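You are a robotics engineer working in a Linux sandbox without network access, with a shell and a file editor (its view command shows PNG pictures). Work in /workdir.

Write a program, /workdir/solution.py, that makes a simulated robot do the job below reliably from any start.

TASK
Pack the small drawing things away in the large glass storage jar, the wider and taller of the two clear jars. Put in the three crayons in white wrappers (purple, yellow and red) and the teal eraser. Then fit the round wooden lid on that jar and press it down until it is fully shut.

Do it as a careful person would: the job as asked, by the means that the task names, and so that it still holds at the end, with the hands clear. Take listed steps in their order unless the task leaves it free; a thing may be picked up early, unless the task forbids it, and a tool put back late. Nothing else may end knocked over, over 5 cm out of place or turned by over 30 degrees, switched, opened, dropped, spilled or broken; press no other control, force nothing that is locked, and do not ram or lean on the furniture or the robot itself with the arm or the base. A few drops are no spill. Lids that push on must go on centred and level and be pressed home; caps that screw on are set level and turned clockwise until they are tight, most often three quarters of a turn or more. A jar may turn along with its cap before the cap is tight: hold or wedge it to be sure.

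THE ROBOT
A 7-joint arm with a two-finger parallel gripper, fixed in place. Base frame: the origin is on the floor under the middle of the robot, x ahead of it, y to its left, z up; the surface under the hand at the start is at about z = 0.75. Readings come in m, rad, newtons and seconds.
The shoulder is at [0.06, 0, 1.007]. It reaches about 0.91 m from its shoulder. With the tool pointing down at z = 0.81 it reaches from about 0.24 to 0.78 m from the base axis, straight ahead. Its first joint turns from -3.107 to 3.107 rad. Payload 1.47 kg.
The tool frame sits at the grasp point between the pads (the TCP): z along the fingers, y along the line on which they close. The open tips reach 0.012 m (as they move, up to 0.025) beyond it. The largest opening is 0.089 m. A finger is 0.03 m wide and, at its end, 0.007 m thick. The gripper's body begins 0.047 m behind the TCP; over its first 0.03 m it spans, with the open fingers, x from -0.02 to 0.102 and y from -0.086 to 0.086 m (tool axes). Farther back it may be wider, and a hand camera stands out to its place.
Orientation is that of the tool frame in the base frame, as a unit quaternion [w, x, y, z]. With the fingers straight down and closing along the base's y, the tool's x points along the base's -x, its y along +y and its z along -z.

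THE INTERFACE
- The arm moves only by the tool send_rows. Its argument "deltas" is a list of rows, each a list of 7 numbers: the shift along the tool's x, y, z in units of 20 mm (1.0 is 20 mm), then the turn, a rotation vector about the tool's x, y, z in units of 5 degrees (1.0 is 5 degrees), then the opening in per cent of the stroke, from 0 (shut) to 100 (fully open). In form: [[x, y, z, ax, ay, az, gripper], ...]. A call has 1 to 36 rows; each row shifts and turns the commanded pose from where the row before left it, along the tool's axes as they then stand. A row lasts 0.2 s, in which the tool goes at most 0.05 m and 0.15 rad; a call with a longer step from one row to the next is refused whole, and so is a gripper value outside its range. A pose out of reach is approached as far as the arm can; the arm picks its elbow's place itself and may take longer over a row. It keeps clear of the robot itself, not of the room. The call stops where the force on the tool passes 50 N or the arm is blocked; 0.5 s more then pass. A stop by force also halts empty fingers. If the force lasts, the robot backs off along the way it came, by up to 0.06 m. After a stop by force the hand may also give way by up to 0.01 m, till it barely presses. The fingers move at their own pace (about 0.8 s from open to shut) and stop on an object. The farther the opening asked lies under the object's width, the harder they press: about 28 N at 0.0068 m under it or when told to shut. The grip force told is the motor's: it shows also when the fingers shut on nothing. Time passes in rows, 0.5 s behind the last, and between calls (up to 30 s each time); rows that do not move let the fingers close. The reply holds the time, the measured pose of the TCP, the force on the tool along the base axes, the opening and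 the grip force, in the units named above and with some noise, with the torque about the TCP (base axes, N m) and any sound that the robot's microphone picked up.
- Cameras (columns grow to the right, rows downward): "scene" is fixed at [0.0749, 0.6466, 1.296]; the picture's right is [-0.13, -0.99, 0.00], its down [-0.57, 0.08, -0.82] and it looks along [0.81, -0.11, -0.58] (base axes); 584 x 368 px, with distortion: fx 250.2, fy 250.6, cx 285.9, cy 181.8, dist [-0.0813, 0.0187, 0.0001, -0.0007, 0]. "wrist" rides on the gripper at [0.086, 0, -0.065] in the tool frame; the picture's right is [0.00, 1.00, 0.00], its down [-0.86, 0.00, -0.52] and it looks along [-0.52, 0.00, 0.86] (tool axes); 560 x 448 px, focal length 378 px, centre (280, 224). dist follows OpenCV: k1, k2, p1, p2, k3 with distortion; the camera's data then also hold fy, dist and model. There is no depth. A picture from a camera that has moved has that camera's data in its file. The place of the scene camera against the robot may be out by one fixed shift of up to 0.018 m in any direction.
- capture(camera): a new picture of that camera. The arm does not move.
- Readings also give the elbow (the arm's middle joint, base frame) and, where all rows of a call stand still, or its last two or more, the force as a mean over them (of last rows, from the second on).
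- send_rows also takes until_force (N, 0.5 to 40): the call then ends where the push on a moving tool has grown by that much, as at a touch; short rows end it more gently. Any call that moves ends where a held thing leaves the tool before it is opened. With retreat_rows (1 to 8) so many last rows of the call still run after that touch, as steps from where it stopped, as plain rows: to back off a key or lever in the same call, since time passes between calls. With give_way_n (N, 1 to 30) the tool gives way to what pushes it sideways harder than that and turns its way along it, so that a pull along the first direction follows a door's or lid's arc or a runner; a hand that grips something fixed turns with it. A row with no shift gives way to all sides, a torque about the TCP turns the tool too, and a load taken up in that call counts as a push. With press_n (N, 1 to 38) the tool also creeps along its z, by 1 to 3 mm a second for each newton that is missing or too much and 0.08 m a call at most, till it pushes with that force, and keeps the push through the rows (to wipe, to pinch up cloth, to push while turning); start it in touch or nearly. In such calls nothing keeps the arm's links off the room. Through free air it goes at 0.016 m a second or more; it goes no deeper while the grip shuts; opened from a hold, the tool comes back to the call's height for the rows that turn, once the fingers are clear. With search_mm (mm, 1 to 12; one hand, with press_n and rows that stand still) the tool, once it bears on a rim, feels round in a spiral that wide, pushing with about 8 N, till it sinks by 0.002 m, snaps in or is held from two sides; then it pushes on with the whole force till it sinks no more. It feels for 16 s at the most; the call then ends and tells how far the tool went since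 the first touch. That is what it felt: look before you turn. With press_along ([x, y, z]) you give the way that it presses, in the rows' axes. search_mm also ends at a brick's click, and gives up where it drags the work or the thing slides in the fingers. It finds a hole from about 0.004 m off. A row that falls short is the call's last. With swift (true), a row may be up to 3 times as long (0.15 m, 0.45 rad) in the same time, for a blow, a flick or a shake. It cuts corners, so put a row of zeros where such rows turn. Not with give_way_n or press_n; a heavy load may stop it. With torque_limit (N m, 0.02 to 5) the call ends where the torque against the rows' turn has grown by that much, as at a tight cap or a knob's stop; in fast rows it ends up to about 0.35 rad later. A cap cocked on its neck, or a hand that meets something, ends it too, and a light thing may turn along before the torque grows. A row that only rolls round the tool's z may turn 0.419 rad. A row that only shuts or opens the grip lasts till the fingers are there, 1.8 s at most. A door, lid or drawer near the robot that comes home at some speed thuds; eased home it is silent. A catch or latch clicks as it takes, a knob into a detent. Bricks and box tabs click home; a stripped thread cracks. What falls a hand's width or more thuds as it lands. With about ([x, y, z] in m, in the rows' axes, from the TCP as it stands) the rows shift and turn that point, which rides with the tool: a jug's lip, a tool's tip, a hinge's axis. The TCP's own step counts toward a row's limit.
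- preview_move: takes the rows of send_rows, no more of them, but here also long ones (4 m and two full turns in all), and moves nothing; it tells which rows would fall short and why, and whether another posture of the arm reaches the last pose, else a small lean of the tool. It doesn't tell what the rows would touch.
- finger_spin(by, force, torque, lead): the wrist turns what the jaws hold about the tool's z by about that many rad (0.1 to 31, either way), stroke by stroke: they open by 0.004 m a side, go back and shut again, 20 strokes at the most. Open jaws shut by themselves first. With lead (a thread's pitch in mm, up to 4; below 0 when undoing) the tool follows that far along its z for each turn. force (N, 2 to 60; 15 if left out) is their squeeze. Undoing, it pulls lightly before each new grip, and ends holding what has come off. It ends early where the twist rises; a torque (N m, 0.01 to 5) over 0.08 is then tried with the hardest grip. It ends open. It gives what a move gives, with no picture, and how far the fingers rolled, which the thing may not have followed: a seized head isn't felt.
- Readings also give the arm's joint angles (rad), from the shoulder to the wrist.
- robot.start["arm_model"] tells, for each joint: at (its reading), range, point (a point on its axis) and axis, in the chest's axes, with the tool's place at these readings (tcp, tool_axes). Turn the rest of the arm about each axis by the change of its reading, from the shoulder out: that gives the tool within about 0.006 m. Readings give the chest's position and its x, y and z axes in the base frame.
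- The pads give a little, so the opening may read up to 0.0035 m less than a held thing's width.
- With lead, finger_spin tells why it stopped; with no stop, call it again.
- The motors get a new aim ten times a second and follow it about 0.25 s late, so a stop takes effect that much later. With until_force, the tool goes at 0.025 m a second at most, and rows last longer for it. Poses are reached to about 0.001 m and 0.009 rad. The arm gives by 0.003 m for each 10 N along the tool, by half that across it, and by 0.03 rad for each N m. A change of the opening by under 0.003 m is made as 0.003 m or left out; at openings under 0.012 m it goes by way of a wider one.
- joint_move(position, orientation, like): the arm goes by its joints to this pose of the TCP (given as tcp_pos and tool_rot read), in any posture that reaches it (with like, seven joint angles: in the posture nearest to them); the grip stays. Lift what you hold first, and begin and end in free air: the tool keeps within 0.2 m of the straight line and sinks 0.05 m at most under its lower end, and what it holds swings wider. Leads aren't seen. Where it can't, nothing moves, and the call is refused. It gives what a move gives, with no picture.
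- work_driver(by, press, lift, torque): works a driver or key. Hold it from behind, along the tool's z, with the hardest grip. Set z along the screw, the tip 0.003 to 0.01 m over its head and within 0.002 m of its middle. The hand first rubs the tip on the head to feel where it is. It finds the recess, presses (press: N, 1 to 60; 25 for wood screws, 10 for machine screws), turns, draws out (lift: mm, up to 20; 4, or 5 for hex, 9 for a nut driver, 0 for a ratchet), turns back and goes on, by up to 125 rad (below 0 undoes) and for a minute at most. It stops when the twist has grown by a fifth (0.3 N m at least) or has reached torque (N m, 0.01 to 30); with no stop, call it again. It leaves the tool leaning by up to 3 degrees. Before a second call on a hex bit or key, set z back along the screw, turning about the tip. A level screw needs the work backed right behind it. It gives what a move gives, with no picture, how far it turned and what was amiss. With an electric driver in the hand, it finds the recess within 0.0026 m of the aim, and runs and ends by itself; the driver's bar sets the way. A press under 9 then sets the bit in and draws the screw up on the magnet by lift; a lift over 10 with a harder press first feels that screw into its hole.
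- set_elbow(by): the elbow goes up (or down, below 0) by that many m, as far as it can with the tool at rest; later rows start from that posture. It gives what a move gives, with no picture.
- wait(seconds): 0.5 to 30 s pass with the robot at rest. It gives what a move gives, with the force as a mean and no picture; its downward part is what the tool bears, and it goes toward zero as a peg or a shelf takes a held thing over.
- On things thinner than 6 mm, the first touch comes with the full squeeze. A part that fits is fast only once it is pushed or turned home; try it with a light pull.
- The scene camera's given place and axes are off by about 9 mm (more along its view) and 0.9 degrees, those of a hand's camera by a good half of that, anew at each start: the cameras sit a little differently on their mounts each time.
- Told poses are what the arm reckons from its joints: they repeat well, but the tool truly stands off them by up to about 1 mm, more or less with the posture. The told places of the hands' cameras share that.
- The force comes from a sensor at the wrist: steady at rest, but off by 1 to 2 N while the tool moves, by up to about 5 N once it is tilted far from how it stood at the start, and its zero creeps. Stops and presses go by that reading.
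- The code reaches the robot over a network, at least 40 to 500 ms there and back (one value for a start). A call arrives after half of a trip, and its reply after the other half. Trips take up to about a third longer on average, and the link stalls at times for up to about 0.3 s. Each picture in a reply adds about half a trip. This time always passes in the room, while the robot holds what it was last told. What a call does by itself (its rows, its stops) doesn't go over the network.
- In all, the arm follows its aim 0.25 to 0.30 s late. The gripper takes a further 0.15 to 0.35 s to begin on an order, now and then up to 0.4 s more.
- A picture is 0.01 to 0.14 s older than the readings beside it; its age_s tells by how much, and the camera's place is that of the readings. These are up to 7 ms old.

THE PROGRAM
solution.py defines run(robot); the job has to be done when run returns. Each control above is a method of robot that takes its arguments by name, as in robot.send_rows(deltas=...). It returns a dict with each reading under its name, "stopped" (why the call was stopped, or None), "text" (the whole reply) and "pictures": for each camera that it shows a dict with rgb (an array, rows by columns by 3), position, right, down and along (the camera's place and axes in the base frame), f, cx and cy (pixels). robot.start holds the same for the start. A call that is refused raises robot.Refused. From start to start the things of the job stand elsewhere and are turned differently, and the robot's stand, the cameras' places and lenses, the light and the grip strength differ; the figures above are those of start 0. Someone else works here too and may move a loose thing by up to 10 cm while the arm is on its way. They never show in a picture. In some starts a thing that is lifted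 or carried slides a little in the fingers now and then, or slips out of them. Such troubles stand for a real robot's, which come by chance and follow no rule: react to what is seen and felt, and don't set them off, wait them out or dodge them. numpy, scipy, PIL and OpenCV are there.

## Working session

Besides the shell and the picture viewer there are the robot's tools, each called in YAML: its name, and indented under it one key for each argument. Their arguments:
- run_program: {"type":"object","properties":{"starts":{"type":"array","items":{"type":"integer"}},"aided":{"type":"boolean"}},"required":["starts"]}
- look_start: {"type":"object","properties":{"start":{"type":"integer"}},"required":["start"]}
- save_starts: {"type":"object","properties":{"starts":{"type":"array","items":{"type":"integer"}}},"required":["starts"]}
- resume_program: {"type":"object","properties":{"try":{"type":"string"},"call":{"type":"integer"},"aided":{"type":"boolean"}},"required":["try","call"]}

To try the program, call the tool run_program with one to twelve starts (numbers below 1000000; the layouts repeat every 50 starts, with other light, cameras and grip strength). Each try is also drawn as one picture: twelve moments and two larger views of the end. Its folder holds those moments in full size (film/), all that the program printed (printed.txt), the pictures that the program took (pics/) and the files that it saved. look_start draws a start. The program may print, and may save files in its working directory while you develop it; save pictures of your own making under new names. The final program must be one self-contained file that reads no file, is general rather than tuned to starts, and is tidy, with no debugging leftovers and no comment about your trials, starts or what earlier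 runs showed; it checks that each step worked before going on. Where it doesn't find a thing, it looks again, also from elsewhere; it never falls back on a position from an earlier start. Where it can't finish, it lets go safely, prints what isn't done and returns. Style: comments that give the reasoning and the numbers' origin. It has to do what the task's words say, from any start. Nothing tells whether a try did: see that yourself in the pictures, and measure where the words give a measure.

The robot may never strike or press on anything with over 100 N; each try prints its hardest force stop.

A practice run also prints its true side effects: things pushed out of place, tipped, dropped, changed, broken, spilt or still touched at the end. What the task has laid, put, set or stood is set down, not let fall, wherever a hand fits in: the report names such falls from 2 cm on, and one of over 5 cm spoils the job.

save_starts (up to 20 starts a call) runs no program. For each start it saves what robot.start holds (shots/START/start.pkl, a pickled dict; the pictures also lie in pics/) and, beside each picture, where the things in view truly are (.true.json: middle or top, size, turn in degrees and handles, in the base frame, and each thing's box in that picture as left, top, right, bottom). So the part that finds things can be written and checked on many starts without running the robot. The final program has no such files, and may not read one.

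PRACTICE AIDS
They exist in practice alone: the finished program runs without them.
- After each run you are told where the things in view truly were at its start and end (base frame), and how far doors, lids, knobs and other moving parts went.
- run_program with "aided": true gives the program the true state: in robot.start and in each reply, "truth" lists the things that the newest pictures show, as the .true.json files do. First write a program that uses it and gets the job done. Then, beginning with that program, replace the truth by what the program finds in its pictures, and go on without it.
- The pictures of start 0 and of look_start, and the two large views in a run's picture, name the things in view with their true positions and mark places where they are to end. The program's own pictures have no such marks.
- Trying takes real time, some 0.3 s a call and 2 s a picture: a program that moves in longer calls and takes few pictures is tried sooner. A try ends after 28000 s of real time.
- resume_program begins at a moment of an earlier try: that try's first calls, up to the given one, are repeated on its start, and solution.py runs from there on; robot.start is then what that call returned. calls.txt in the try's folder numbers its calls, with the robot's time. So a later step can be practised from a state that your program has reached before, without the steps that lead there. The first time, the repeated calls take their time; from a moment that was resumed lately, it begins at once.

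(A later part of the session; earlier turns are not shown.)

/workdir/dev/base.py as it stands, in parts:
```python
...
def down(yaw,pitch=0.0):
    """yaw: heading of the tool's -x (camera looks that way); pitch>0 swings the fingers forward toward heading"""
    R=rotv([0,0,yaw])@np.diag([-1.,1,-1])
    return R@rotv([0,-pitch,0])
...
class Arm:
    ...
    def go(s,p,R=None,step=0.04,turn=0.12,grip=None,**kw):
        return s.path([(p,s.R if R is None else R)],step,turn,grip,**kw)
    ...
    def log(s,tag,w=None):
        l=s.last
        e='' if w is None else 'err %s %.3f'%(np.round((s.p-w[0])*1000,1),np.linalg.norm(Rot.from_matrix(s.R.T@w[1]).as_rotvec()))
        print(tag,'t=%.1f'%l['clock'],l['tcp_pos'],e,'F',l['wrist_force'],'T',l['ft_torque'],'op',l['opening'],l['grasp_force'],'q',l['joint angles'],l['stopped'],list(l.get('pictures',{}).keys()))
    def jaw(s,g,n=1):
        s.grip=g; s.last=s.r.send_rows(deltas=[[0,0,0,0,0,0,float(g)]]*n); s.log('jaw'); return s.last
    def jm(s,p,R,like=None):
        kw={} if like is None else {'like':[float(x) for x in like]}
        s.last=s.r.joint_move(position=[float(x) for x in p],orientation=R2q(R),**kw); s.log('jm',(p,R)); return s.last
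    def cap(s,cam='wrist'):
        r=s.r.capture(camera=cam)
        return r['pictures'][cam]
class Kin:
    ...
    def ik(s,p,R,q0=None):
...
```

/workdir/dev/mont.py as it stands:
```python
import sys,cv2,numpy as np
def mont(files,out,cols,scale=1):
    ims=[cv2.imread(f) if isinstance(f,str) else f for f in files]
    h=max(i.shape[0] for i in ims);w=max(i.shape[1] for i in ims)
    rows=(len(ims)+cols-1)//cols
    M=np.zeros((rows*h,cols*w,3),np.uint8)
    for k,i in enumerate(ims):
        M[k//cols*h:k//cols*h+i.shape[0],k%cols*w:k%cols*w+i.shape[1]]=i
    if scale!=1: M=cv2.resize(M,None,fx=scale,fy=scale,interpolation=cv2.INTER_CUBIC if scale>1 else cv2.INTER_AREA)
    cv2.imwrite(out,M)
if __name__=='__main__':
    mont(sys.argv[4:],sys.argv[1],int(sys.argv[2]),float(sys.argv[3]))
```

run_program:
  starts: [6]
  aided: true

```text
start 6: the program ran to its end; ended at 25 s after 18 calls; force stops 0; side effects: none; picture: runs/004_start6/film.png
truly, at the start (base frame, m): crayon middle [0.339, 0.378, 0.754], turned 63.0 degrees; glass storage jar middle [0.582, 0.367, 0.832], turned 81.0 degrees; crayon middle [0.263, 0.485, 0.754], turned -125.0 degrees; crayon middle [0.465, 0.385, 0.754], turned -136.0 degrees; eraser middle [0.421, 0.309, 0.756], turned 165.0 degrees; lid middle [0.608, 0.156, 0.763], turned 135.0 degrees
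truly, at the end (base frame, m): crayon middle [0.339, 0.378, 0.754], turned 63.0 degrees; glass storage jar middle [0.582, 0.367, 0.832], turned 81.0 degrees; crayon middle [0.263, 0.485, 0.754], turned -125.0 degrees; crayon middle [0.465, 0.385, 0.754], turned -136.0 degrees; eraser middle [0.421, 0.309, 0.756], turned 165.0 degrees; lid middle [0.584, 0.178, 0.763], turned 136.0 degrees; green paintbrush middle [0.83, 0.253, 0.851], turned -126.0 degrees; blue paintbrush middle [0.801, 0.295, 0.852], turned -5.0 degrees; yellow paintbrush middle [0.851, 0.299, 0.852], turned 115.0 degrees; brush pot middle [0.827, 0.283, 0.805], turned 135.0 degrees; glass jar middle [0.767, 0.407, 0.802], turned 135.0 degrees; masking tape middle [0.948, 0.17, 0.762], turned 135.0 degrees; wooden paint box lid middle [0.697, 0.506, 0.837], turned to 112.0 degrees (shut 0.0, open 112.0); water mist bottle trigger middle [1.048, 0.07, 0.93], turned to -0.0 degrees (shut 0.0, open 20.0)
truly, parts that move: water mist bottle trigger turns from 0 (shut) to 20 (open) degrees: -0 at the start, -0 to -0 on the way, -0 at the end; wooden paint box lid turns from 0 (shut) to 112 (open) degrees: 112 at the start, 112 to 112 on the way, 112 at the end
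0.244, 0.609, -0.021, 1.738, 0.017, 0.791, 1.0]
elbow: [0.2652, 0.05, 1.217]
chest position: [-0.0002, 0.0002, 1.0068]
chest axes: [[1.0, 0.0, 0.0], [0.0, 1.0, 0.0], [0.0, 0.0, 1.0]]
go t=24.3 [0.6313, 0.1314, 0.9559] err [ 0.  -0.5 -0.2] 0.004 F [0.2, 0.0, -0.2] T [0.01, 0.04, 0.0] op 0.0 21.0 q [0.248, 0.4, -0.028, 1.548, 0.012, 1.19, 1.004] None []
[{'name': 'crayon', 'centre': [0.339, 0.378, 0.754], 'size': [0.092, 0.008, 0.008], 'yaw': 63.0, 'tilt': 0, 'foot_top_z': [0.75, 0.758]}, {'name': 'glass storage jar', 'centre': [0.582, 0.367, 0.832], 'size': [0.1, 0.1, 0.164], 'yaw': 81.0, 'tilt': 0, 'foot_top_z': [0.75, 0.914]}, {'name': 'crayon', 'centre': [0.263, 0.485, 0.754], 'size': [0.092, 0.008, 0.008], 'yaw': -125.0, 'tilt': 0, 'foot_top_z': [0.75, 0.758]}, {'name': 'crayon', 'centre': [0.465, 0.385, 0.754], 'size': [0.092, 0.008, 0.008], 'yaw': -136.0, 'tilt': 0, 'foot_top_z': [0.75, 0.758]}, {'name': 'eraser', 'centre': [0.421, 0.309, 0.756], 'size': [0.062, 0.022, 0.012], 'yaw': 165.0, 'tilt': 0, 'foot_top_z': [0.75, 0.762]}, {'name': 'lid', 'centre': [0.584, 0.178, 0.763], 'size': [0.1, 0.1, 0.025], 'yaw': 136.0, 'tilt': 0, 'foot_top_z': [0.75, 0.775]}, {'name': 'green paintbrush', 'centre': [0.83, 0.253, 0.851], 'size': [0.005, 0.005, 0.19], 'yaw': -126.0, 'tilt': 169, 'foot_top_z': [0.758, 0.945]}, {'name': 'blue paintbrush', 'centre': [0.801, 0.295, 0.852], 'size': [0.006, 0.006, 0.19], 'yaw': -5.0, 'tilt': 169, 'foot_top_z': [0.758, 0.946]}, {'name': 'yellow paintbrush', 'centre': [0.851, 0.299, 0.852], 'size': [0.009, 0.009, 0.19], 'yaw': 115.0, 'tilt': 170, 'foot_top_z': [0.757, 0.946]}, {'name': 'brush pot', 'centre': [0.827, 0.283, 0.805], 'size': [0.078, 0.076, 0.11], 'yaw': 135.0, 'tilt': 0, 'foot_top_z': [0.75, 0.86]}, {'name': 'glass jar', 'centre':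 [0.767, 0.407, 0.802], 'size': [0.076, 0.076, 0.105], 'yaw': 135.0, 'tilt': 0, 'foot_top_z': [0.75, 0.855]}, {'name': 'masking tape', 'centre': [0.948, 0.17, 0.762], 'size': [0.112, 0.112, 0.025], 'yaw': 135.0, 'tilt': 0, 'foot_top_z': [0.75, 0.775]}, {'name': 'wooden paint box lid', 'centre': [0.697, 0.506, 0.837], 'handles': [[0.66, 0.507, 0.896]], 'moves': 'turns', 'axis': [0.78, -0.63, 0.0], 'pivot': [0.718, 0.532, 0.781], 'now': 112.0, 'shut_open': [0.0, 112.0]}, {'name': 'water mist bottle trigger', 'centre': [1.048, 0.07, 0.93], 'handles': [[1.045, 0.076, 0.925]], 'moves': 'turns', 'axis': [-0.91, -0.42, 0.0], 'pivot': [1.049, 0.066, 0.953], 'now': -0.0, 'shut_open': [0.0, 20.0]}]
```

```bash
cd /workdir; grep -E '^(go|jm|jaw|table)' runs/004_start6/printed.txt | cut -c1-250; python3 dev/mont.py v/a.png 3 1 runs/004_start6/pics/0*_*.png
```

```text
jm t=4.7 [0.6468, 0.1171, 1.0501] err [-0.1 -0.   0.1] 0.000 F [-0.2, 0.1, 0.2] T [-0.02, -0.02, 0.0] op 0.0888 0.0 q [0.213, 0.45, -0.023, 1.204, 0.009, 1.489, 0.979] None []
go t=7.0 [0.6472, 0.1171, 0.8095] err [ 0.3 -0.  -0.5] 0.002 F [0.0, 0.2, 0.1] T [-0.03, 0.01, 0.0] op 0.0888 0.0 q [0.216, 0.609, -0.023, 1.66, 0.016, 0.874, 0.972] None []
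go t=10.1 [0.6473, 0.117, 0.7626] err [ 0.4 -0.1  2.6] 0.000 F [0.0, -0.5, 0.8] T [0.07, 0.01, 0.01] op 0.0888 0.0 q [0.216, 0.693, -0.023, 1.672, 0.019, 0.777, 0.97] stopped in row 10: the force on the tool changed by as much as was asked; the comma
table touch 0.7626
go t=11.3 [0.6465, 0.1171, 0.7734] err [-0.4 -0.  -0.1] 0.003 F [-0.1, 0.0, 0.0] T [0.01, -0.01, 0.0] op 0.0888 0.0 q [0.218, 0.67, -0.024, 1.676, 0.019, 0.798, 0.97] None []
go t=13.3 [0.6313, 0.132, 0.7731] err [-0.7  0.  -0.4] 0.002 F [0.3, 0.1, 0.2] T [-0.02, 0.05, 0.0] op 0.0888 0.7 q [0.246, 0.635, -0.021, 1.735, 0.016, 0.771, 1.002] None []
jaw t=15.6 [0.632, 0.1313, 0.7745]  F [-0.6, -0.9, 2.6] T [-0.06, 0.02, 0.01] op 0.0 21.9 q [0.243, 0.634, -0.021, 1.735, 0.017, 0.77, 0.998] None []
jaw t=16.8 [0.632, 0.1313, 0.7745]  F [-0.3, -1.1, 2.6] T [-0.03, 0.06, 0.01] op 0.0 22.3 q [0.243, 0.634, -0.021, 1.735, 0.017, 0.77, 0.998] None []
go t=18.1 [0.6313, 0.1319, 0.7861] err [ -0.7   0.6 -18.4] 0.004 F [0.1, 0.1, 0.1] T [-0.02, 0.02, 0.0] op 0.0 20.3 q [0.244, 0.609, -0.021, 1.738, 0.017, 0.791, 1.0] stopped in row 4: the held thing left the tool; the commanded pose is now the measu
go t=24.3 [0.6313, 0.1314, 0.9559] err [ 0.  -0.5 -0.2] 0.004 F [0.2, 0.0, -0.2] T [0.01, 0.04, 0.0] op 0.0 21.0 q [0.248, 0.4, -0.028, 1.548, 0.012, 1.19, 1.004] None []
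```

View /workdir/v/a.png

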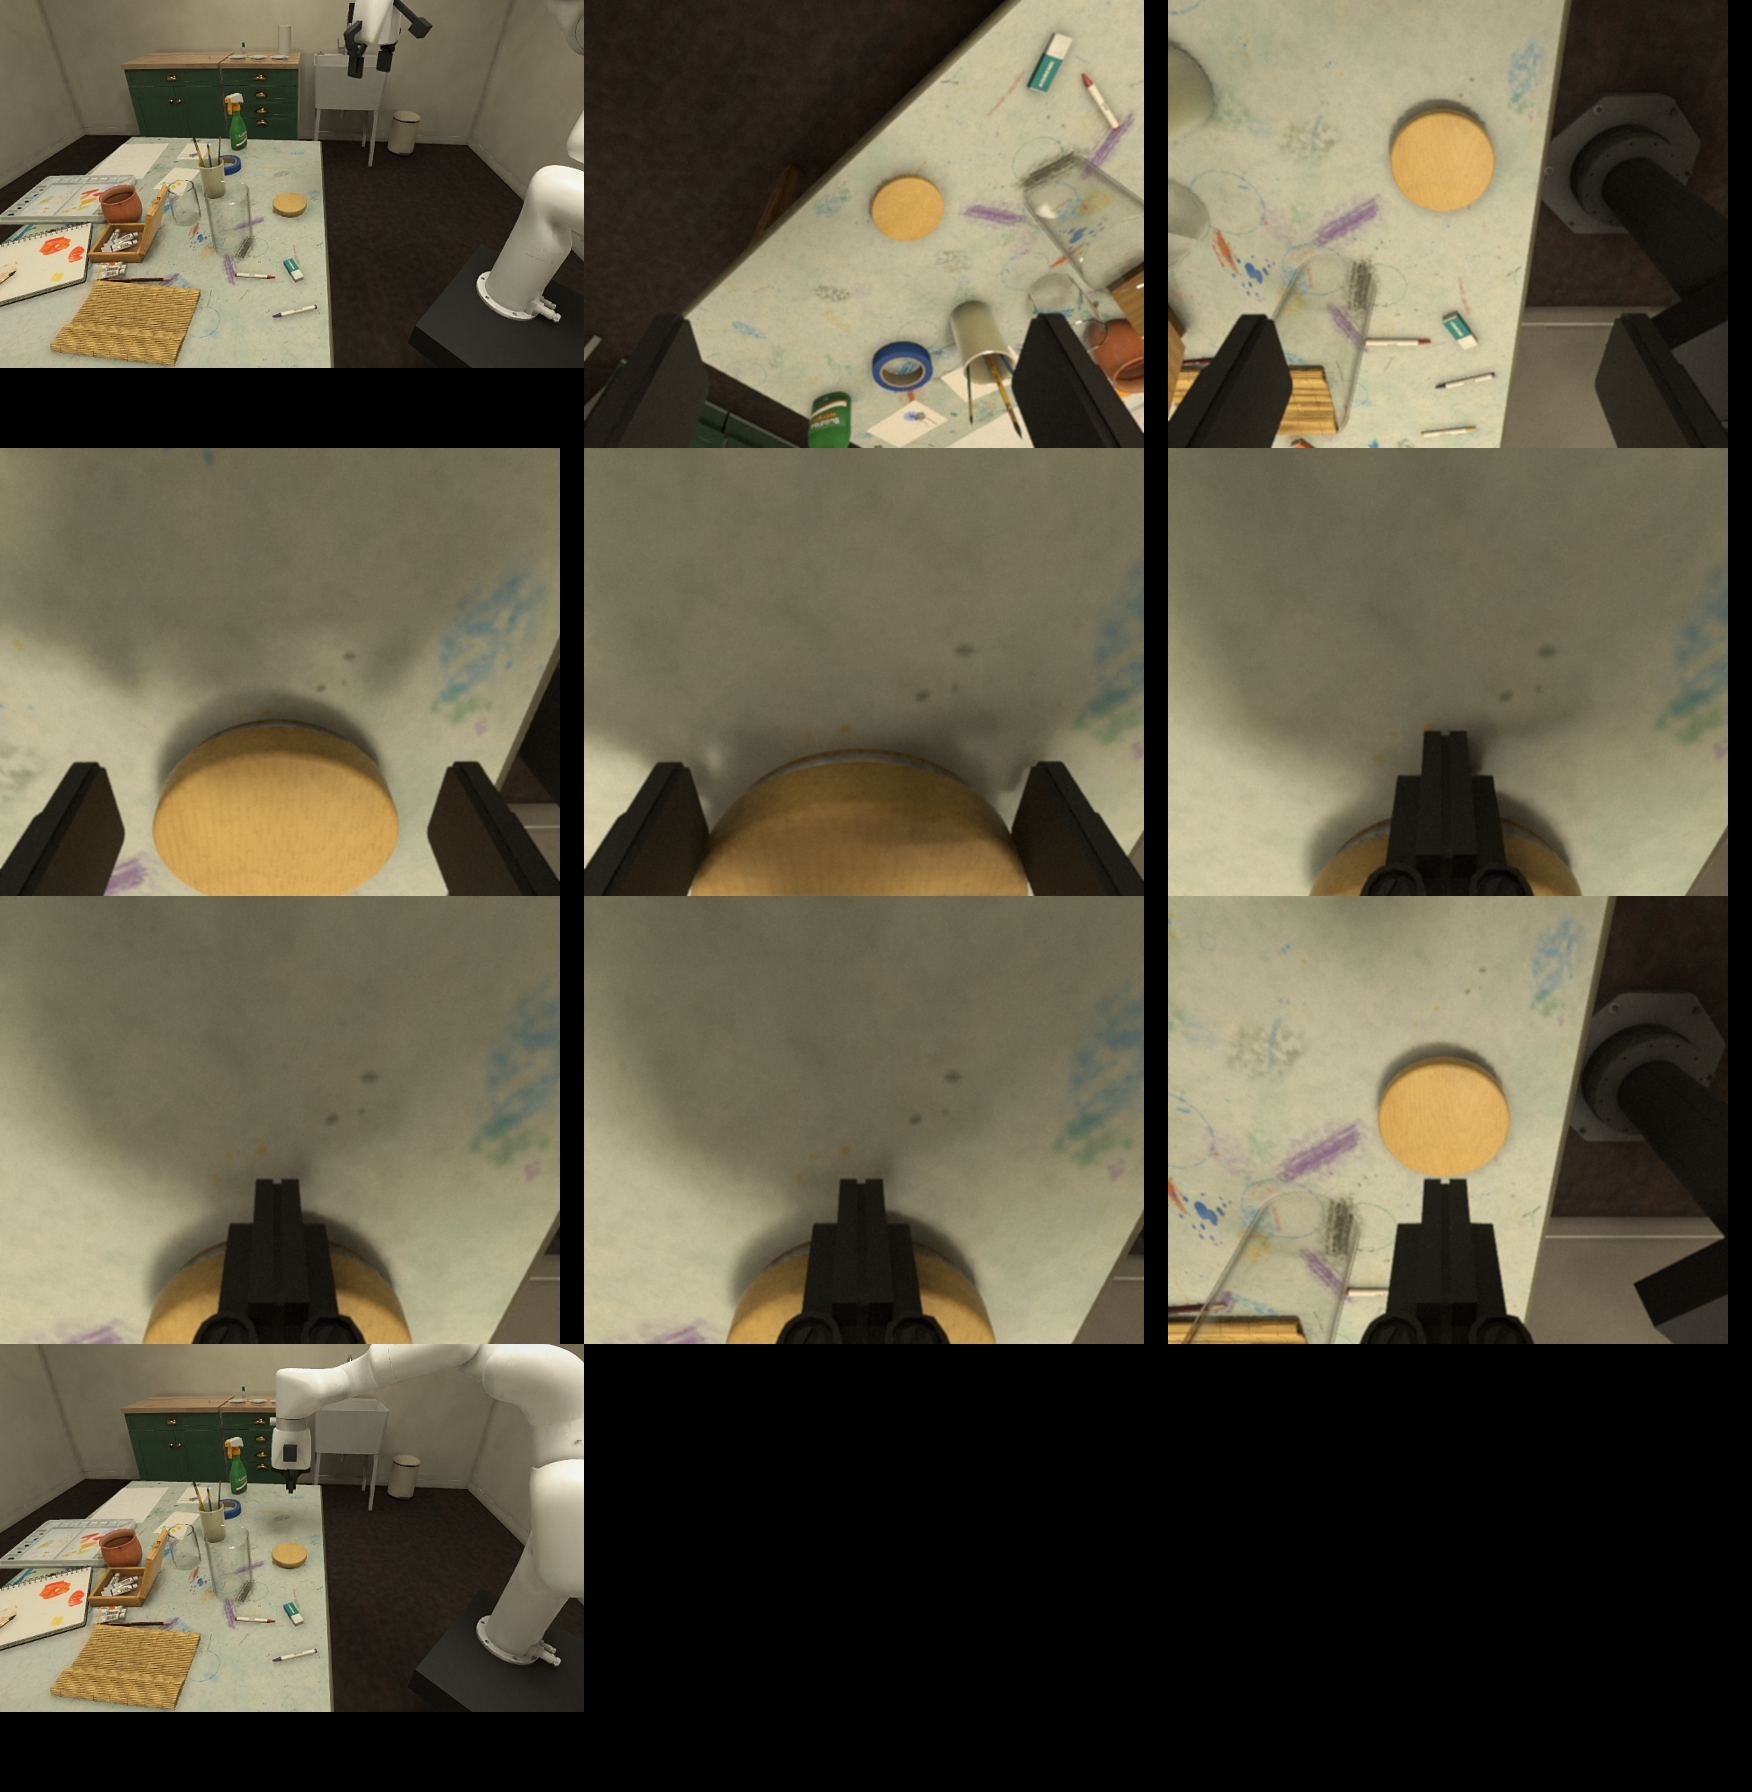

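```bash
cd /workdir; cat > dev/e2.py <<'E'
def tr(a,n):
    return [ (t['centre'],t.get('yaw'),t.get('tilt')) for t in a.last['truth'] if t['name']==n]
def run(robot):
    a=Arm(robot); k=Kin(robot.start)
    L=np.array([0.608,0.156,0.75]); J=np.array([0.582,0.367,0.75])
    yaw=np.radians(135)
    R=down(yaw); h=-R[:,0]
    p=L-h*0.055+[0,0,0.2]
    a.jm(p+[0,0,0.1],R,k.ik(p+[0,0,0.1],R))
    a.go(L-h*0.055+[0,0,0.06],R)
    a.go(L-h*0.055+[0,0,0.0235],R,step=0.005)
    a.go(L-h*0.034+[0,0,0.0235],R,step=0.003)
    a.cap(); print(tr(a,'lid'))
    for g in (96.5,93,89.5):
        a.jaw(g,3); print(tr(a,'lid'))
        a.jaw(g,6); print(tr(a,'lid'))
        a.go(a.p+[0,0,0.006],R,step=0.002); print(tr(a,'lid'))
        a.cap(); print(tr(a,'lid'))
        a.jaw(g,10); print(tr(a,'lid'))
        a.go(a.p-[0,0,0.006],R,step=0.002); print(tr(a,'lid'))
E
cat dev/base.py dev/e2.py > solution.py
```

```text
(no output)
```

run_program:
  starts: [6]
  aided: true

```text
start 6: the program ran to its end; ended at 38 s after 23 calls; force stops 0; side effects: none; picture: runs/005_start6/film.png
truly, at the start (base frame, m): crayon middle [0.339, 0.378, 0.754], turned 63.0 degrees; glass storage jar middle [0.582, 0.367, 0.832], turned 81.0 degrees; crayon middle [0.263, 0.485, 0.754], turned -125.0 degrees; crayon middle [0.465, 0.385, 0.754], turned -136.0 degrees; eraser middle [0.421, 0.309, 0.756], turned 165.0 degrees; lid middle [0.608, 0.156, 0.763], turned 135.0 degrees
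truly, at the end (base frame, m): crayon middle [0.339, 0.378, 0.754], turned 63.0 degrees; glass storage jar middle [0.582, 0.367, 0.832], turned 81.0 degrees; crayon middle [0.263, 0.485, 0.754], turned -125.0 degrees; crayon middle [0.465, 0.385, 0.754], turned -136.0 degrees; eraser middle [0.421, 0.309, 0.756], turned 165.0 degrees; lid middle [0.599, 0.165, 0.763], turned 135.0 degrees; brush pot middle [0.827, 0.283, 0.805], turned 135.0 degrees; green paintbrush middle [0.83, 0.253, 0.851], turned -126.0 degrees; blue paintbrush middle [0.801, 0.295, 0.852], turned -5.0 degrees; yellow paintbrush middle [0.851, 0.299, 0.852], turned 115.0 degrees; glass jar middle [0.767, 0.407, 0.802], turned 135.0 degrees; masking tape middle [0.948, 0.17, 0.762], turned 135.0 degrees; wooden paint box lid middle [0.697, 0.506, 0.837], turned to 112.0 degrees (shut 0.0, open 112.0); buttercup study card middle [0.99, 0.339, 0.75], turned 128.0 degrees; tube cap middle [0.746, 0.561, 0.761], turned 174.0 degrees; water mist bottle middle [1.061, 0.042, 0.862], turned -65.0 degrees
truly, parts that move: water mist bottle trigger turns from 0 (shut) to 20 (open) degrees: -0 at the start, -0 to -0 on the way, -0 at the end; wooden paint box lid turns from 0 (shut) to 112 (open) degrees: 112 at the start, 112 to 112 on the way, 112 at the end
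9, 0.165, 0.763], 135.0, 0)]
[([0.599, 0.165, 0.763], 135.0, 0)]
jaw t=19.0 [0.6323, 0.1316, 0.7796]  F [-0.2, 0.2, 0.2] T [-0.03, -0.02, 0.01] op 0.0855 0.1 q [0.243, 0.625, -0.019, 1.733, 0.017, 0.782, 1.0] None []
[([0.599, 0.165, 0.763], 135.0, 0)]
go t=20.4 [0.6324, 0.1322, 0.774] err [0.1 0.6 0.4] 0.006 F [0.1, 0.0, 0.1] T [0.01, 0.02, 0.01] op 0.0855 0.1 q [0.248, 0.639, -0.023, 1.724, 0.014, 0.782, 1.005] None []
[([0.599, 0.165, 0.763], 135.0, 0)]
jaw t=21.6 [0.6323, 0.132, 0.7741]  F [0.1, 0.0, 0.1] T [0.0, 0.02, 0.01] op 0.0828 0.0 q [0.248, 0.639, -0.023, 1.726, 0.014, 0.782, 1.005] None []
[([0.599, 0.165, 0.763], 135.0, 0)]
jaw t=23.4 [0.6323, 0.132, 0.7741]  F [0.2, -0.1, -0.1] T [0.02, 0.04, 0.01] op 0.0828 0.1 q [0.246, 0.639, -0.023, 1.726, 0.014, 0.782, 1.005] None []
[([0.599, 0.165, 0.763], 135.0, 0)]
go t=25.0 [0.6324, 0.1314, 0.7797] err [ 0.1 -0.6 -0.4] 0.004 F [0.2, 0.1, -0.3] T [-0.03, 0.03, 0.0] op 0.0828 0.0 q [0.241, 0.627, -0.019, 1.726, 0.019, 0.791, 0.997] None []
[([0.599, 0.165, 0.763], 135.0, 0)]
[([0.599, 0.165, 0.763], 135.0, 0)]
jaw t=27.8 [0.6317, 0.1317, 0.7797]  F [0.0, 0.1, 0.0] T [-0.01, 0.0, 0.0] op 0.0828 0.0 q [0.241, 0.625, -0.019, 1.73, 0.019, 0.789, 0.997] None []
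[([0.599, 0.165, 0.763], 135.0, 0)]
go t=29.1 [0.632, 0.1316, 0.7741] err [ 0.3 -0.1  0.4] 0.005 F [0.3, 0.3, 0.2] T [-0.05, 0.05, 0.01] op 0.0828 0.1 q [0.241, 0.637, -0.019, 1.728, 0.021, 0.778, 0.997] None []
[([0.599, 0.165, 0.763], 135.0, 0)]
jaw t=30.4 [0.632, 0.1316, 0.7741]  F [-0.1, 0.2, 0.1] T [-0.04, -0.02, 0.01] op 0.0795 0.1 q [0.241, 0.637, -0.019, 1.728, 0.021, 0.778, 0.997] None []
[([0.599, 0.165, 0.763], 135.0, 0)]
jaw t=32.1 [0.632, 0.1316, 0.7741]  F [0.0, 0.2, 0.1] T [-0.03, 0.01, 0.01] op 0.0795 0.1 q [0.241, 0.637, -0.019, 1.728, 0.021, 0.778, 0.997] None []
[([0.599, 0.165, 0.763], 135.0, 0)]
go t=33.5 [0.6321, 0.1315, 0.7798] err [ 0.1 -0.1 -0.3] 0.005 F [0.0, 0.2, 0.0] T [-0.02, 0.0, 0.0] op 0.0795 0.0 q [0.248, 0.623, -0.023, 1.733, 0.014, 0.782, 1.004] None []
[([0.599, 0.165, 0.763], 135.0, 0)]
[([0.599, 0.165, 0.763], 135.0, 0)]
jaw t=36.3 [0.6321, 0.1316, 0.7796]  F [0.1, 0.0, 0.2] T [0.0, 0.02, 0.0] op 0.0795 0.0 q [0.248, 0.625, -0.023, 1.733, 0.014, 0.782, 1.002] None []
[([0.599, 0.165, 0.763], 135.0, 0)]
go t=37.7 [0.6321, 0.1312, 0.7743] err [ 0.  -0.4  0.7] 0.005 F [0.2, 0.1, 0.1] T [-0.01, 0.04, 0.0] op 0.0795 0.0 q [0.248, 0.635, -0.023, 1.733, 0.014, 0.771, 1.002] None []
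[([0.599, 0.165, 0.763], 135.0, 0)]
```

```bash
cd /workdir; cat runs/005_start6/printed.txt | cut -c1-180; python3 dev/mont.py v/a.png 3 1 runs/005_start6/pics/0*_wrist.png
```

```text
jm t=4.7 [0.6468, 0.1171, 1.0501] err [-0.1 -0.   0.1] 0.000 F [-0.2, 0.1, 0.2] T [-0.02, -0.02, 0.0] op 0.0888 0.0 q [0.213, 0.45, -0.023, 1.204, 0.009, 1.489, 0.979] None []
go t=6.7 [0.6473, 0.1173, 0.81] err [0.4 0.2 0. ] 0.002 F [0.5, 0.0, 0.7] T [0.0, 0.07, 0.0] op 0.0888 0.1 q [0.216, 0.609, -0.023, 1.66, 0.016, 0.874, 0.972] None []
go t=8.9 [0.6471, 0.1172, 0.7727] err [ 0.2  0.1 -0.8] 0.002 F [0.0, -0.2, 0.1] T [0.03, -0.01, 0.0] op 0.0888 0.2 q [0.216, 0.674, -0.023, 1.67, 0.017, 0.799, 0.97] None []
go t=11.1 [0.6315, 0.1318, 0.7739] err [-0.5 -0.2  0.4] 0.003 F [0.5, 0.3, -0.2] T [-0.03, 0.06, 0.0] op 0.0888 0.0 q [0.244, 0.635, -0.021, 1.733, 0.016, 0.773, 1.002] None []
[([0.606, 0.158, 0.763], 135.0, 0)]
jaw t=13.1 [0.6326, 0.132, 0.7741]  F [0.1, 0.4, -0.1] T [-0.06, 0.02, 0.0] op 0.0855 0.1 q [0.243, 0.635, -0.019, 1.733, 0.017, 0.771, 1.0] None []
[([0.599, 0.165, 0.763], 135.0, 0)]
jaw t=14.9 [0.6326, 0.132, 0.7742]  F [0.2, 0.2, -0.1] T [-0.03, 0.04, 0.01] op 0.0855 0.1 q [0.243, 0.635, -0.019, 1.733, 0.017, 0.771, 1.0] None []
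[([0.599, 0.165, 0.763], 135.0, 0)]
go t=16.3 [0.6324, 0.1317, 0.7799] err [-0.2 -0.3 -0.3] 0.004 F [-0.1, -0.1, 0.2] T [0.01, -0.02, 0.0] op 0.0855 0.1 q [0.243, 0.625, -0.019, 1.733, 0.017, 0.782, 1.0] None []
[([0.599, 0.165, 0.763], 135.0, 0)]
[([0.599, 0.165, 0.763], 135.0, 0)]
jaw t=19.0 [0.6323, 0.1316, 0.7796]  F [-0.2, 0.2, 0.2] T [-0.03, -0.02, 0.01] op 0.0855 0.1 q [0.243, 0.625, -0.019, 1.733, 0.017, 0.782, 1.0] None []
[([0.599, 0.165, 0.763], 135.0, 0)]
go t=20.4 [0.6324, 0.1322, 0.774] err [0.1 0.6 0.4] 0.006 F [0.1, 0.0, 0.1] T [0.01, 0.02, 0.01] op 0.0855 0.1 q [0.248, 0.639, -0.023, 1.724, 0.014, 0.782, 1.005] None []
[([0.599, 0.165, 0.763], 135.0, 0)]
jaw t=21.6 [0.6323, 0.132, 0.7741]  F [0.1, 0.0, 0.1] T [0.0, 0.02, 0.01] op 0.0828 0.0 q [0.248, 0.639, -0.023, 1.726, 0.014, 0.782, 1.005] None []
[([0.599, 0.165, 0.763], 135.0, 0)]
jaw t=23.4 [0.6323, 0.132, 0.7741]  F [0.2, -0.1, -0.1] T [0.02, 0.04, 0.01] op 0.0828 0.1 q [0.246, 0.639, -0.023, 1.726, 0.014, 0.782, 1.005] None []
[([0.599, 0.165, 0.763], 135.0, 0)]
go t=25.0 [0.6324, 0.1314, 0.7797] err [ 0.1 -0.6 -0.4] 0.004 F [0.2, 0.1, -0.3] T [-0.03, 0.03, 0.0] op 0.0828 0.0 q [0.241, 0.627, -0.019, 1.726, 0.019, 0.791, 0.997] None []
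[([0.599, 0.165, 0.763], 135.0, 0)]
[([0.599, 0.165, 0.763], 135.0, 0)]
jaw t=27.8 [0.6317, 0.1317, 0.7797]  F [0.0, 0.1, 0.0] T [-0.01, 0.0, 0.0] op 0.0828 0.0 q [0.241, 0.625, -0.019, 1.73, 0.019, 0.789, 0.997] None []
[([0.599, 0.165, 0.763], 135.0, 0)]
go t=29.1 [0.632, 0.1316, 0.7741] err [ 0.3 -0.1  0.4] 0.005 F [0.3, 0.3, 0.2] T [-0.05, 0.05, 0.01] op 0.0828 0.1 q [0.241, 0.637, -0.019, 1.728, 0.021, 0.778, 0.997] None []
[([0.599, 0.165, 0.763], 135.0, 0)]
jaw t=30.4 [0.632, 0.1316, 0.7741]  F [-0.1, 0.2, 0.1] T [-0.04, -0.02, 0.01] op 0.0795 0.1 q [0.241, 0.637, -0.019, 1.728, 0.021, 0.778, 0.997] None []
[([0.599, 0.165, 0.763], 135.0, 0)]
jaw t=32.1 [0.632, 0.1316, 0.7741]  F [0.0, 0.2, 0.1] T [-0.03, 0.01, 0.01] op 0.0795 0.1 q [0.241, 0.637, -0.019, 1.728, 0.021, 0.778, 0.997] None []
[([0.599, 0.165, 0.763], 135.0, 0)]
go t=33.5 [0.6321, 0.1315, 0.7798] err [ 0.1 -0.1 -0.3] 0.005 F [0.0, 0.2, 0.0] T [-0.02, 0.0, 0.0] op 0.0795 0.0 q [0.248, 0.623, -0.023, 1.733, 0.014, 0.782, 1.004] None []
[([0.599, 0.165, 0.763], 135.0, 0)]
[([0.599, 0.165, 0.763], 135.0, 0)]
jaw t=36.3 [0.6321, 0.1316, 0.7796]  F [0.1, 0.0, 0.2] T [0.0, 0.02, 0.0] op 0.0795 0.0 q [0.248, 0.625, -0.023, 1.733, 0.014, 0.782, 1.002] None []
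[([0.599, 0.165, 0.763], 135.0, 0)]
go t=37.7 [0.6321, 0.1312, 0.7743] err [ 0.  -0.4  0.7] 0.005 F [0.2, 0.1, 0.1] T [-0.01, 0.04, 0.0] op 0.0795 0.0 q [0.248, 0.635, -0.023, 1.733, 0.014, 0.771, 1.002] None []
[([0.599, 0.165, 0.763], 135.0, 0)]
```

```bash
cd /workdir; cat > dev/e2.py <<'E'
def tr(a,n):
    return [ (t['centre'],t.get('yaw'),t.get('tilt')) for t in a.last['truth'] if t['name']==n]
def run(robot):
    a=Arm(robot); k=Kin(robot.start)
    L=np.array([0.608,0.156,0.75])
    first=True
    for yawd,pitch,z,mode in [(135,0,0.016,'plain'),(-45,0,0.0235,'rise'),(135,0.6,0.022,'plain'),(-45,0.9,0.024,'plain'),(128,0,0.03,'plain'),(-40,0,0.0235,'push')]:
        print('=====',yawd,pitch,z,mode)
        R=down(np.radians(yawd),pitch); h=-down(np.radians(yawd))[:,0]
        p=L-h*0.055+[0,0,0.25]
        a.jm(p,R,k.ik(p,R))
        a.cap(); a.jaw(100)
        L=np.array(tr(a,'lid')[0][0]); L[2]=0.75
        reach=0.015*np.cos(pitch)+0.012*np.sin(pitch)
        a.go(L-h*(0.035+reach)+[0,0,0.06],R)
        a.go(L-h*(0.035+reach)+[0,0,z],R,step=0.005)
        a.go(L-h*(0.018+reach)+[0,0,z],R,step=0.002)
        print(tr(a,'lid'))
        if mode=='plain': a.jaw(96.5,3)
        if mode=='rise': a.go(a.p+[0,0,0.003],R,step=0.001,grip=96.5)
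        if mode=='push': a.go(a.p+h*0.012,R,step=0.004,grip=96.5)
        print(tr(a,'lid'))
        a.go(a.p+[0,0,0.006],R,step=0.002); print(tr(a,'lid'))
        a.go(a.p-[0,0,0.006],R,step=0.002)
        a.jaw(100)
        a.go(a.p+[0,0,0.2],R)
    # friction of the tips on the table
    R=down(np.radians(-45)); a.jaw(0)
    a.go([0.72,0.06,0.80],R)
    a.go([0.72,0.06,0.77],R,until_force=3)
    for d in ([0.1,0,0],[0,0.1,0]):
        for i in range(2):
            a.last=robot.send_rows(deltas=[[*d,0,0,0,0]]*8,press_n=10); a.log('drag')
E
cat dev/base.py dev/e2.py > solution.py
```

```text
(no output)
```

run_program:
  starts: [6]
  aided: true

```text
start 6: the program ran to its end; ended at 130 s after 73 calls; force stops 0; side effects: none; picture: runs/006_start6/film.png
truly, at the start (base frame, m): crayon middle [0.339, 0.378, 0.754], turned 63.0 degrees; glass storage jar middle [0.582, 0.367, 0.832], turned 81.0 degrees; crayon middle [0.263, 0.485, 0.754], turned -125.0 degrees; crayon middle [0.465, 0.385, 0.754], turned -136.0 degrees; eraser middle [0.421, 0.309, 0.756], turned 165.0 degrees; lid middle [0.608, 0.156, 0.763], turned 135.0 degrees
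truly, at the end (base frame, m): crayon middle [0.339, 0.378, 0.754], turned 63.0 degrees; glass storage jar middle [0.582, 0.367, 0.832], turned 81.0 degrees; crayon middle [0.263, 0.485, 0.754], turned -125.0 degrees; crayon middle [0.465, 0.385, 0.754], turned -136.0 degrees; eraser middle [0.421, 0.309, 0.756], turned 165.0 degrees; lid middle [0.614, 0.155, 0.763], turned 132.0 degrees; green paintbrush middle [0.83, 0.253, 0.851], turned -126.0 degrees; brush pot middle [0.827, 0.283, 0.805], turned 135.0 degrees; blue paintbrush middle [0.801, 0.295, 0.852], turned -5.0 degrees; masking tape middle [0.948, 0.17, 0.762], turned 135.0 degrees; yellow paintbrush middle [0.851, 0.299, 0.852], turned 115.0 degrees; glass jar middle [0.767, 0.407, 0.802], turned 135.0 degrees; water mist bottle middle [1.061, 0.042, 0.862], turned -65.0 degrees; buttercup study card middle [0.99, 0.339, 0.75], turned 128.0 degrees; water mist bottle trigger middle [1.048, 0.07, 0.93], turned to -0.0 degrees (shut 0.0, open 20.0); wooden paint box lid middle [0.697, 0.506, 0.837], turned to 112.0 degrees (shut 0.0, open 112.0)
truly, parts that move: water mist bottle trigger turns from 0 (shut) to 20 (open) degrees: -0 at the start, -0 to -0 on the way, -0 at the end; wooden paint box lid turns from 0 (shut) to 112 (open) degrees: 112 at the start, 112 to 112 on the way, 112 at the end; bamboo slats turns from 100 (shut) to 0 (open) degrees: 100.2 at the start, 100.2 to 100.2 on the way, 100.2 at the end; bamboo slats turns from 48 (shut) to 0 (open) degrees: 47.8 at the start, 47.8 to 47.8 on the way, 47.8 at the end; bamboo slats turns from 30 (shut) to 0 (open) degrees: -0 at the start, -0 to -0 on the way, -0 at the end; bamboo slats turns from 58 (shut) to 0 (open) degrees: 57.9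 at the start, 57.9 to 57.9 on the way, 57.9 at the end
679, -2.049] None []
go t=106.7 [0.5731, 0.1886, 0.7743] err [0.4 0.4 0.8] 0.002 F [0.2, 0.2, 0.3] T [0.01, 0.02, 0.02] op 0.0888 0.3 q [0.325, 0.525, 0.03, 1.922, -0.021, 0.698, -2.077] None []
[([0.601, 0.165, 0.763], 136.0, 0)]
go t=108.6 [0.5828, 0.1804, 0.7748] err [ 0.5 -0.5  0.5] 0.006 F [-0.1, 0.0, 0.4] T [0.0, 0.0, 0.01] op 0.0865 1.2 q [0.312, 0.539, 0.024, 1.895, -0.028, 0.705, -2.091] stopped in row 4: the held thing left the tool; the commanded pose is now the measured one []
[([0.613, 0.156, 0.763], 132.0, 0)]
go t=110.0 [0.5829, 0.1807, 0.7804] err [ 0.1  0.3 -0.4] 0.006 F [-0.1, 0.0, 0.1] T [0.01, 0.01, 0.01] op 0.0855 0.1 q [0.311, 0.527, 0.024, 1.895, -0.028, 0.717, -2.091] None []
[([0.614, 0.155, 0.763], 132.0, 0)]
go t=111.3 [0.5831, 0.1807, 0.7744] err [0.2 0.  0. ] 0.004 F [0.1, 0.1, 0.6] T [-0.02, 0.02, 0.01] op 0.0855 0.1 q [0.304, 0.543, 0.03, 1.89, -0.021, 0.712, -2.098] None []
jaw t=112.7 [0.5832, 0.1807, 0.7745]  F [0.2, 0.1, 0.5] T [-0.02, 0.04, 0.01] op 0.0884 0.2 q [0.304, 0.543, 0.03, 1.89, -0.021, 0.712, -2.098] None []
go t=114.3 [0.5819, 0.1795, 0.9741] err [-1.3 -1.2 -0.4] 0.004 F [0.3, 0.0, -0.1] T [-0.01, 0.04, 0.01] op 0.0884 0.0 q [0.272, 0.271, 0.065, 1.681, -0.012, 1.192, -2.103] None []
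jaw t=115.9 [0.5821, 0.18, 0.9747]  F [0.2, 0.1, 0.4] T [-0.01, 0.04, 0.0] op 0.0 20.7 q [0.274, 0.269, 0.065, 1.681, -0.017, 1.189, -2.1] None []
go t=118.7 [0.7208, 0.0604, 0.8002] err [0.8 0.4 0.2] 0.002 F [-0.1, -0.2, 0.0] T [0.04, -0.01, 0.0] op 0.0 20.3 q [0.105, 0.855, -0.021, 1.265, 0.019, 1.023, -2.276] None []
go t=120.7 [0.7198, 0.0604, 0.7746] err [-0.2  0.4  4.6] 0.002 F [-0.3, 0.1, 1.1] T [-0.02, 0.02, 0.0] op 0.0 19.8 q [0.101, 0.89, -0.016, 1.279, 0.016, 0.976, -2.274] stopped in row 1: the force on the tool changed by as much as was asked; the commanded pose now lies on the row's line, as far along as the tool got []
drag t=122.9 [0.7132, 0.0667, 0.7746]  F [3.6, -4.3, 9.5] T [0.03, 0.01, 0.02] op 0.0 20.2 q [0.115, 0.855, -0.016, 1.346, 0.01, 0.93, -2.255] None []
drag t=125.1 [0.7025, 0.0778, 0.7744]  F [3.5, -4.4, 9.8] T [-0.02, 0.02, 0.02] op 0.0 20.6 q [0.133, 0.82, -0.014, 1.407, 0.007, 0.902, -2.236] None []
drag t=127.3 [0.7099, 0.09, 0.7746]  F [-3.5, -4.6, 10.1] T [0.03, 0.18, 0.08] op 0.0 20.5 q [0.147, 0.862, -0.01, 1.332, 0.003, 0.946, -2.217] None []
drag t=129.5 [0.7206, 0.1013, 0.7746]  F [-3.3, -4.1, 9.4] T [0.0, 0.19, 0.08] op 0.0 20.7 q [0.159, 0.913, -0.007, 1.241, 0.0, 0.988, -2.201] None []
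```

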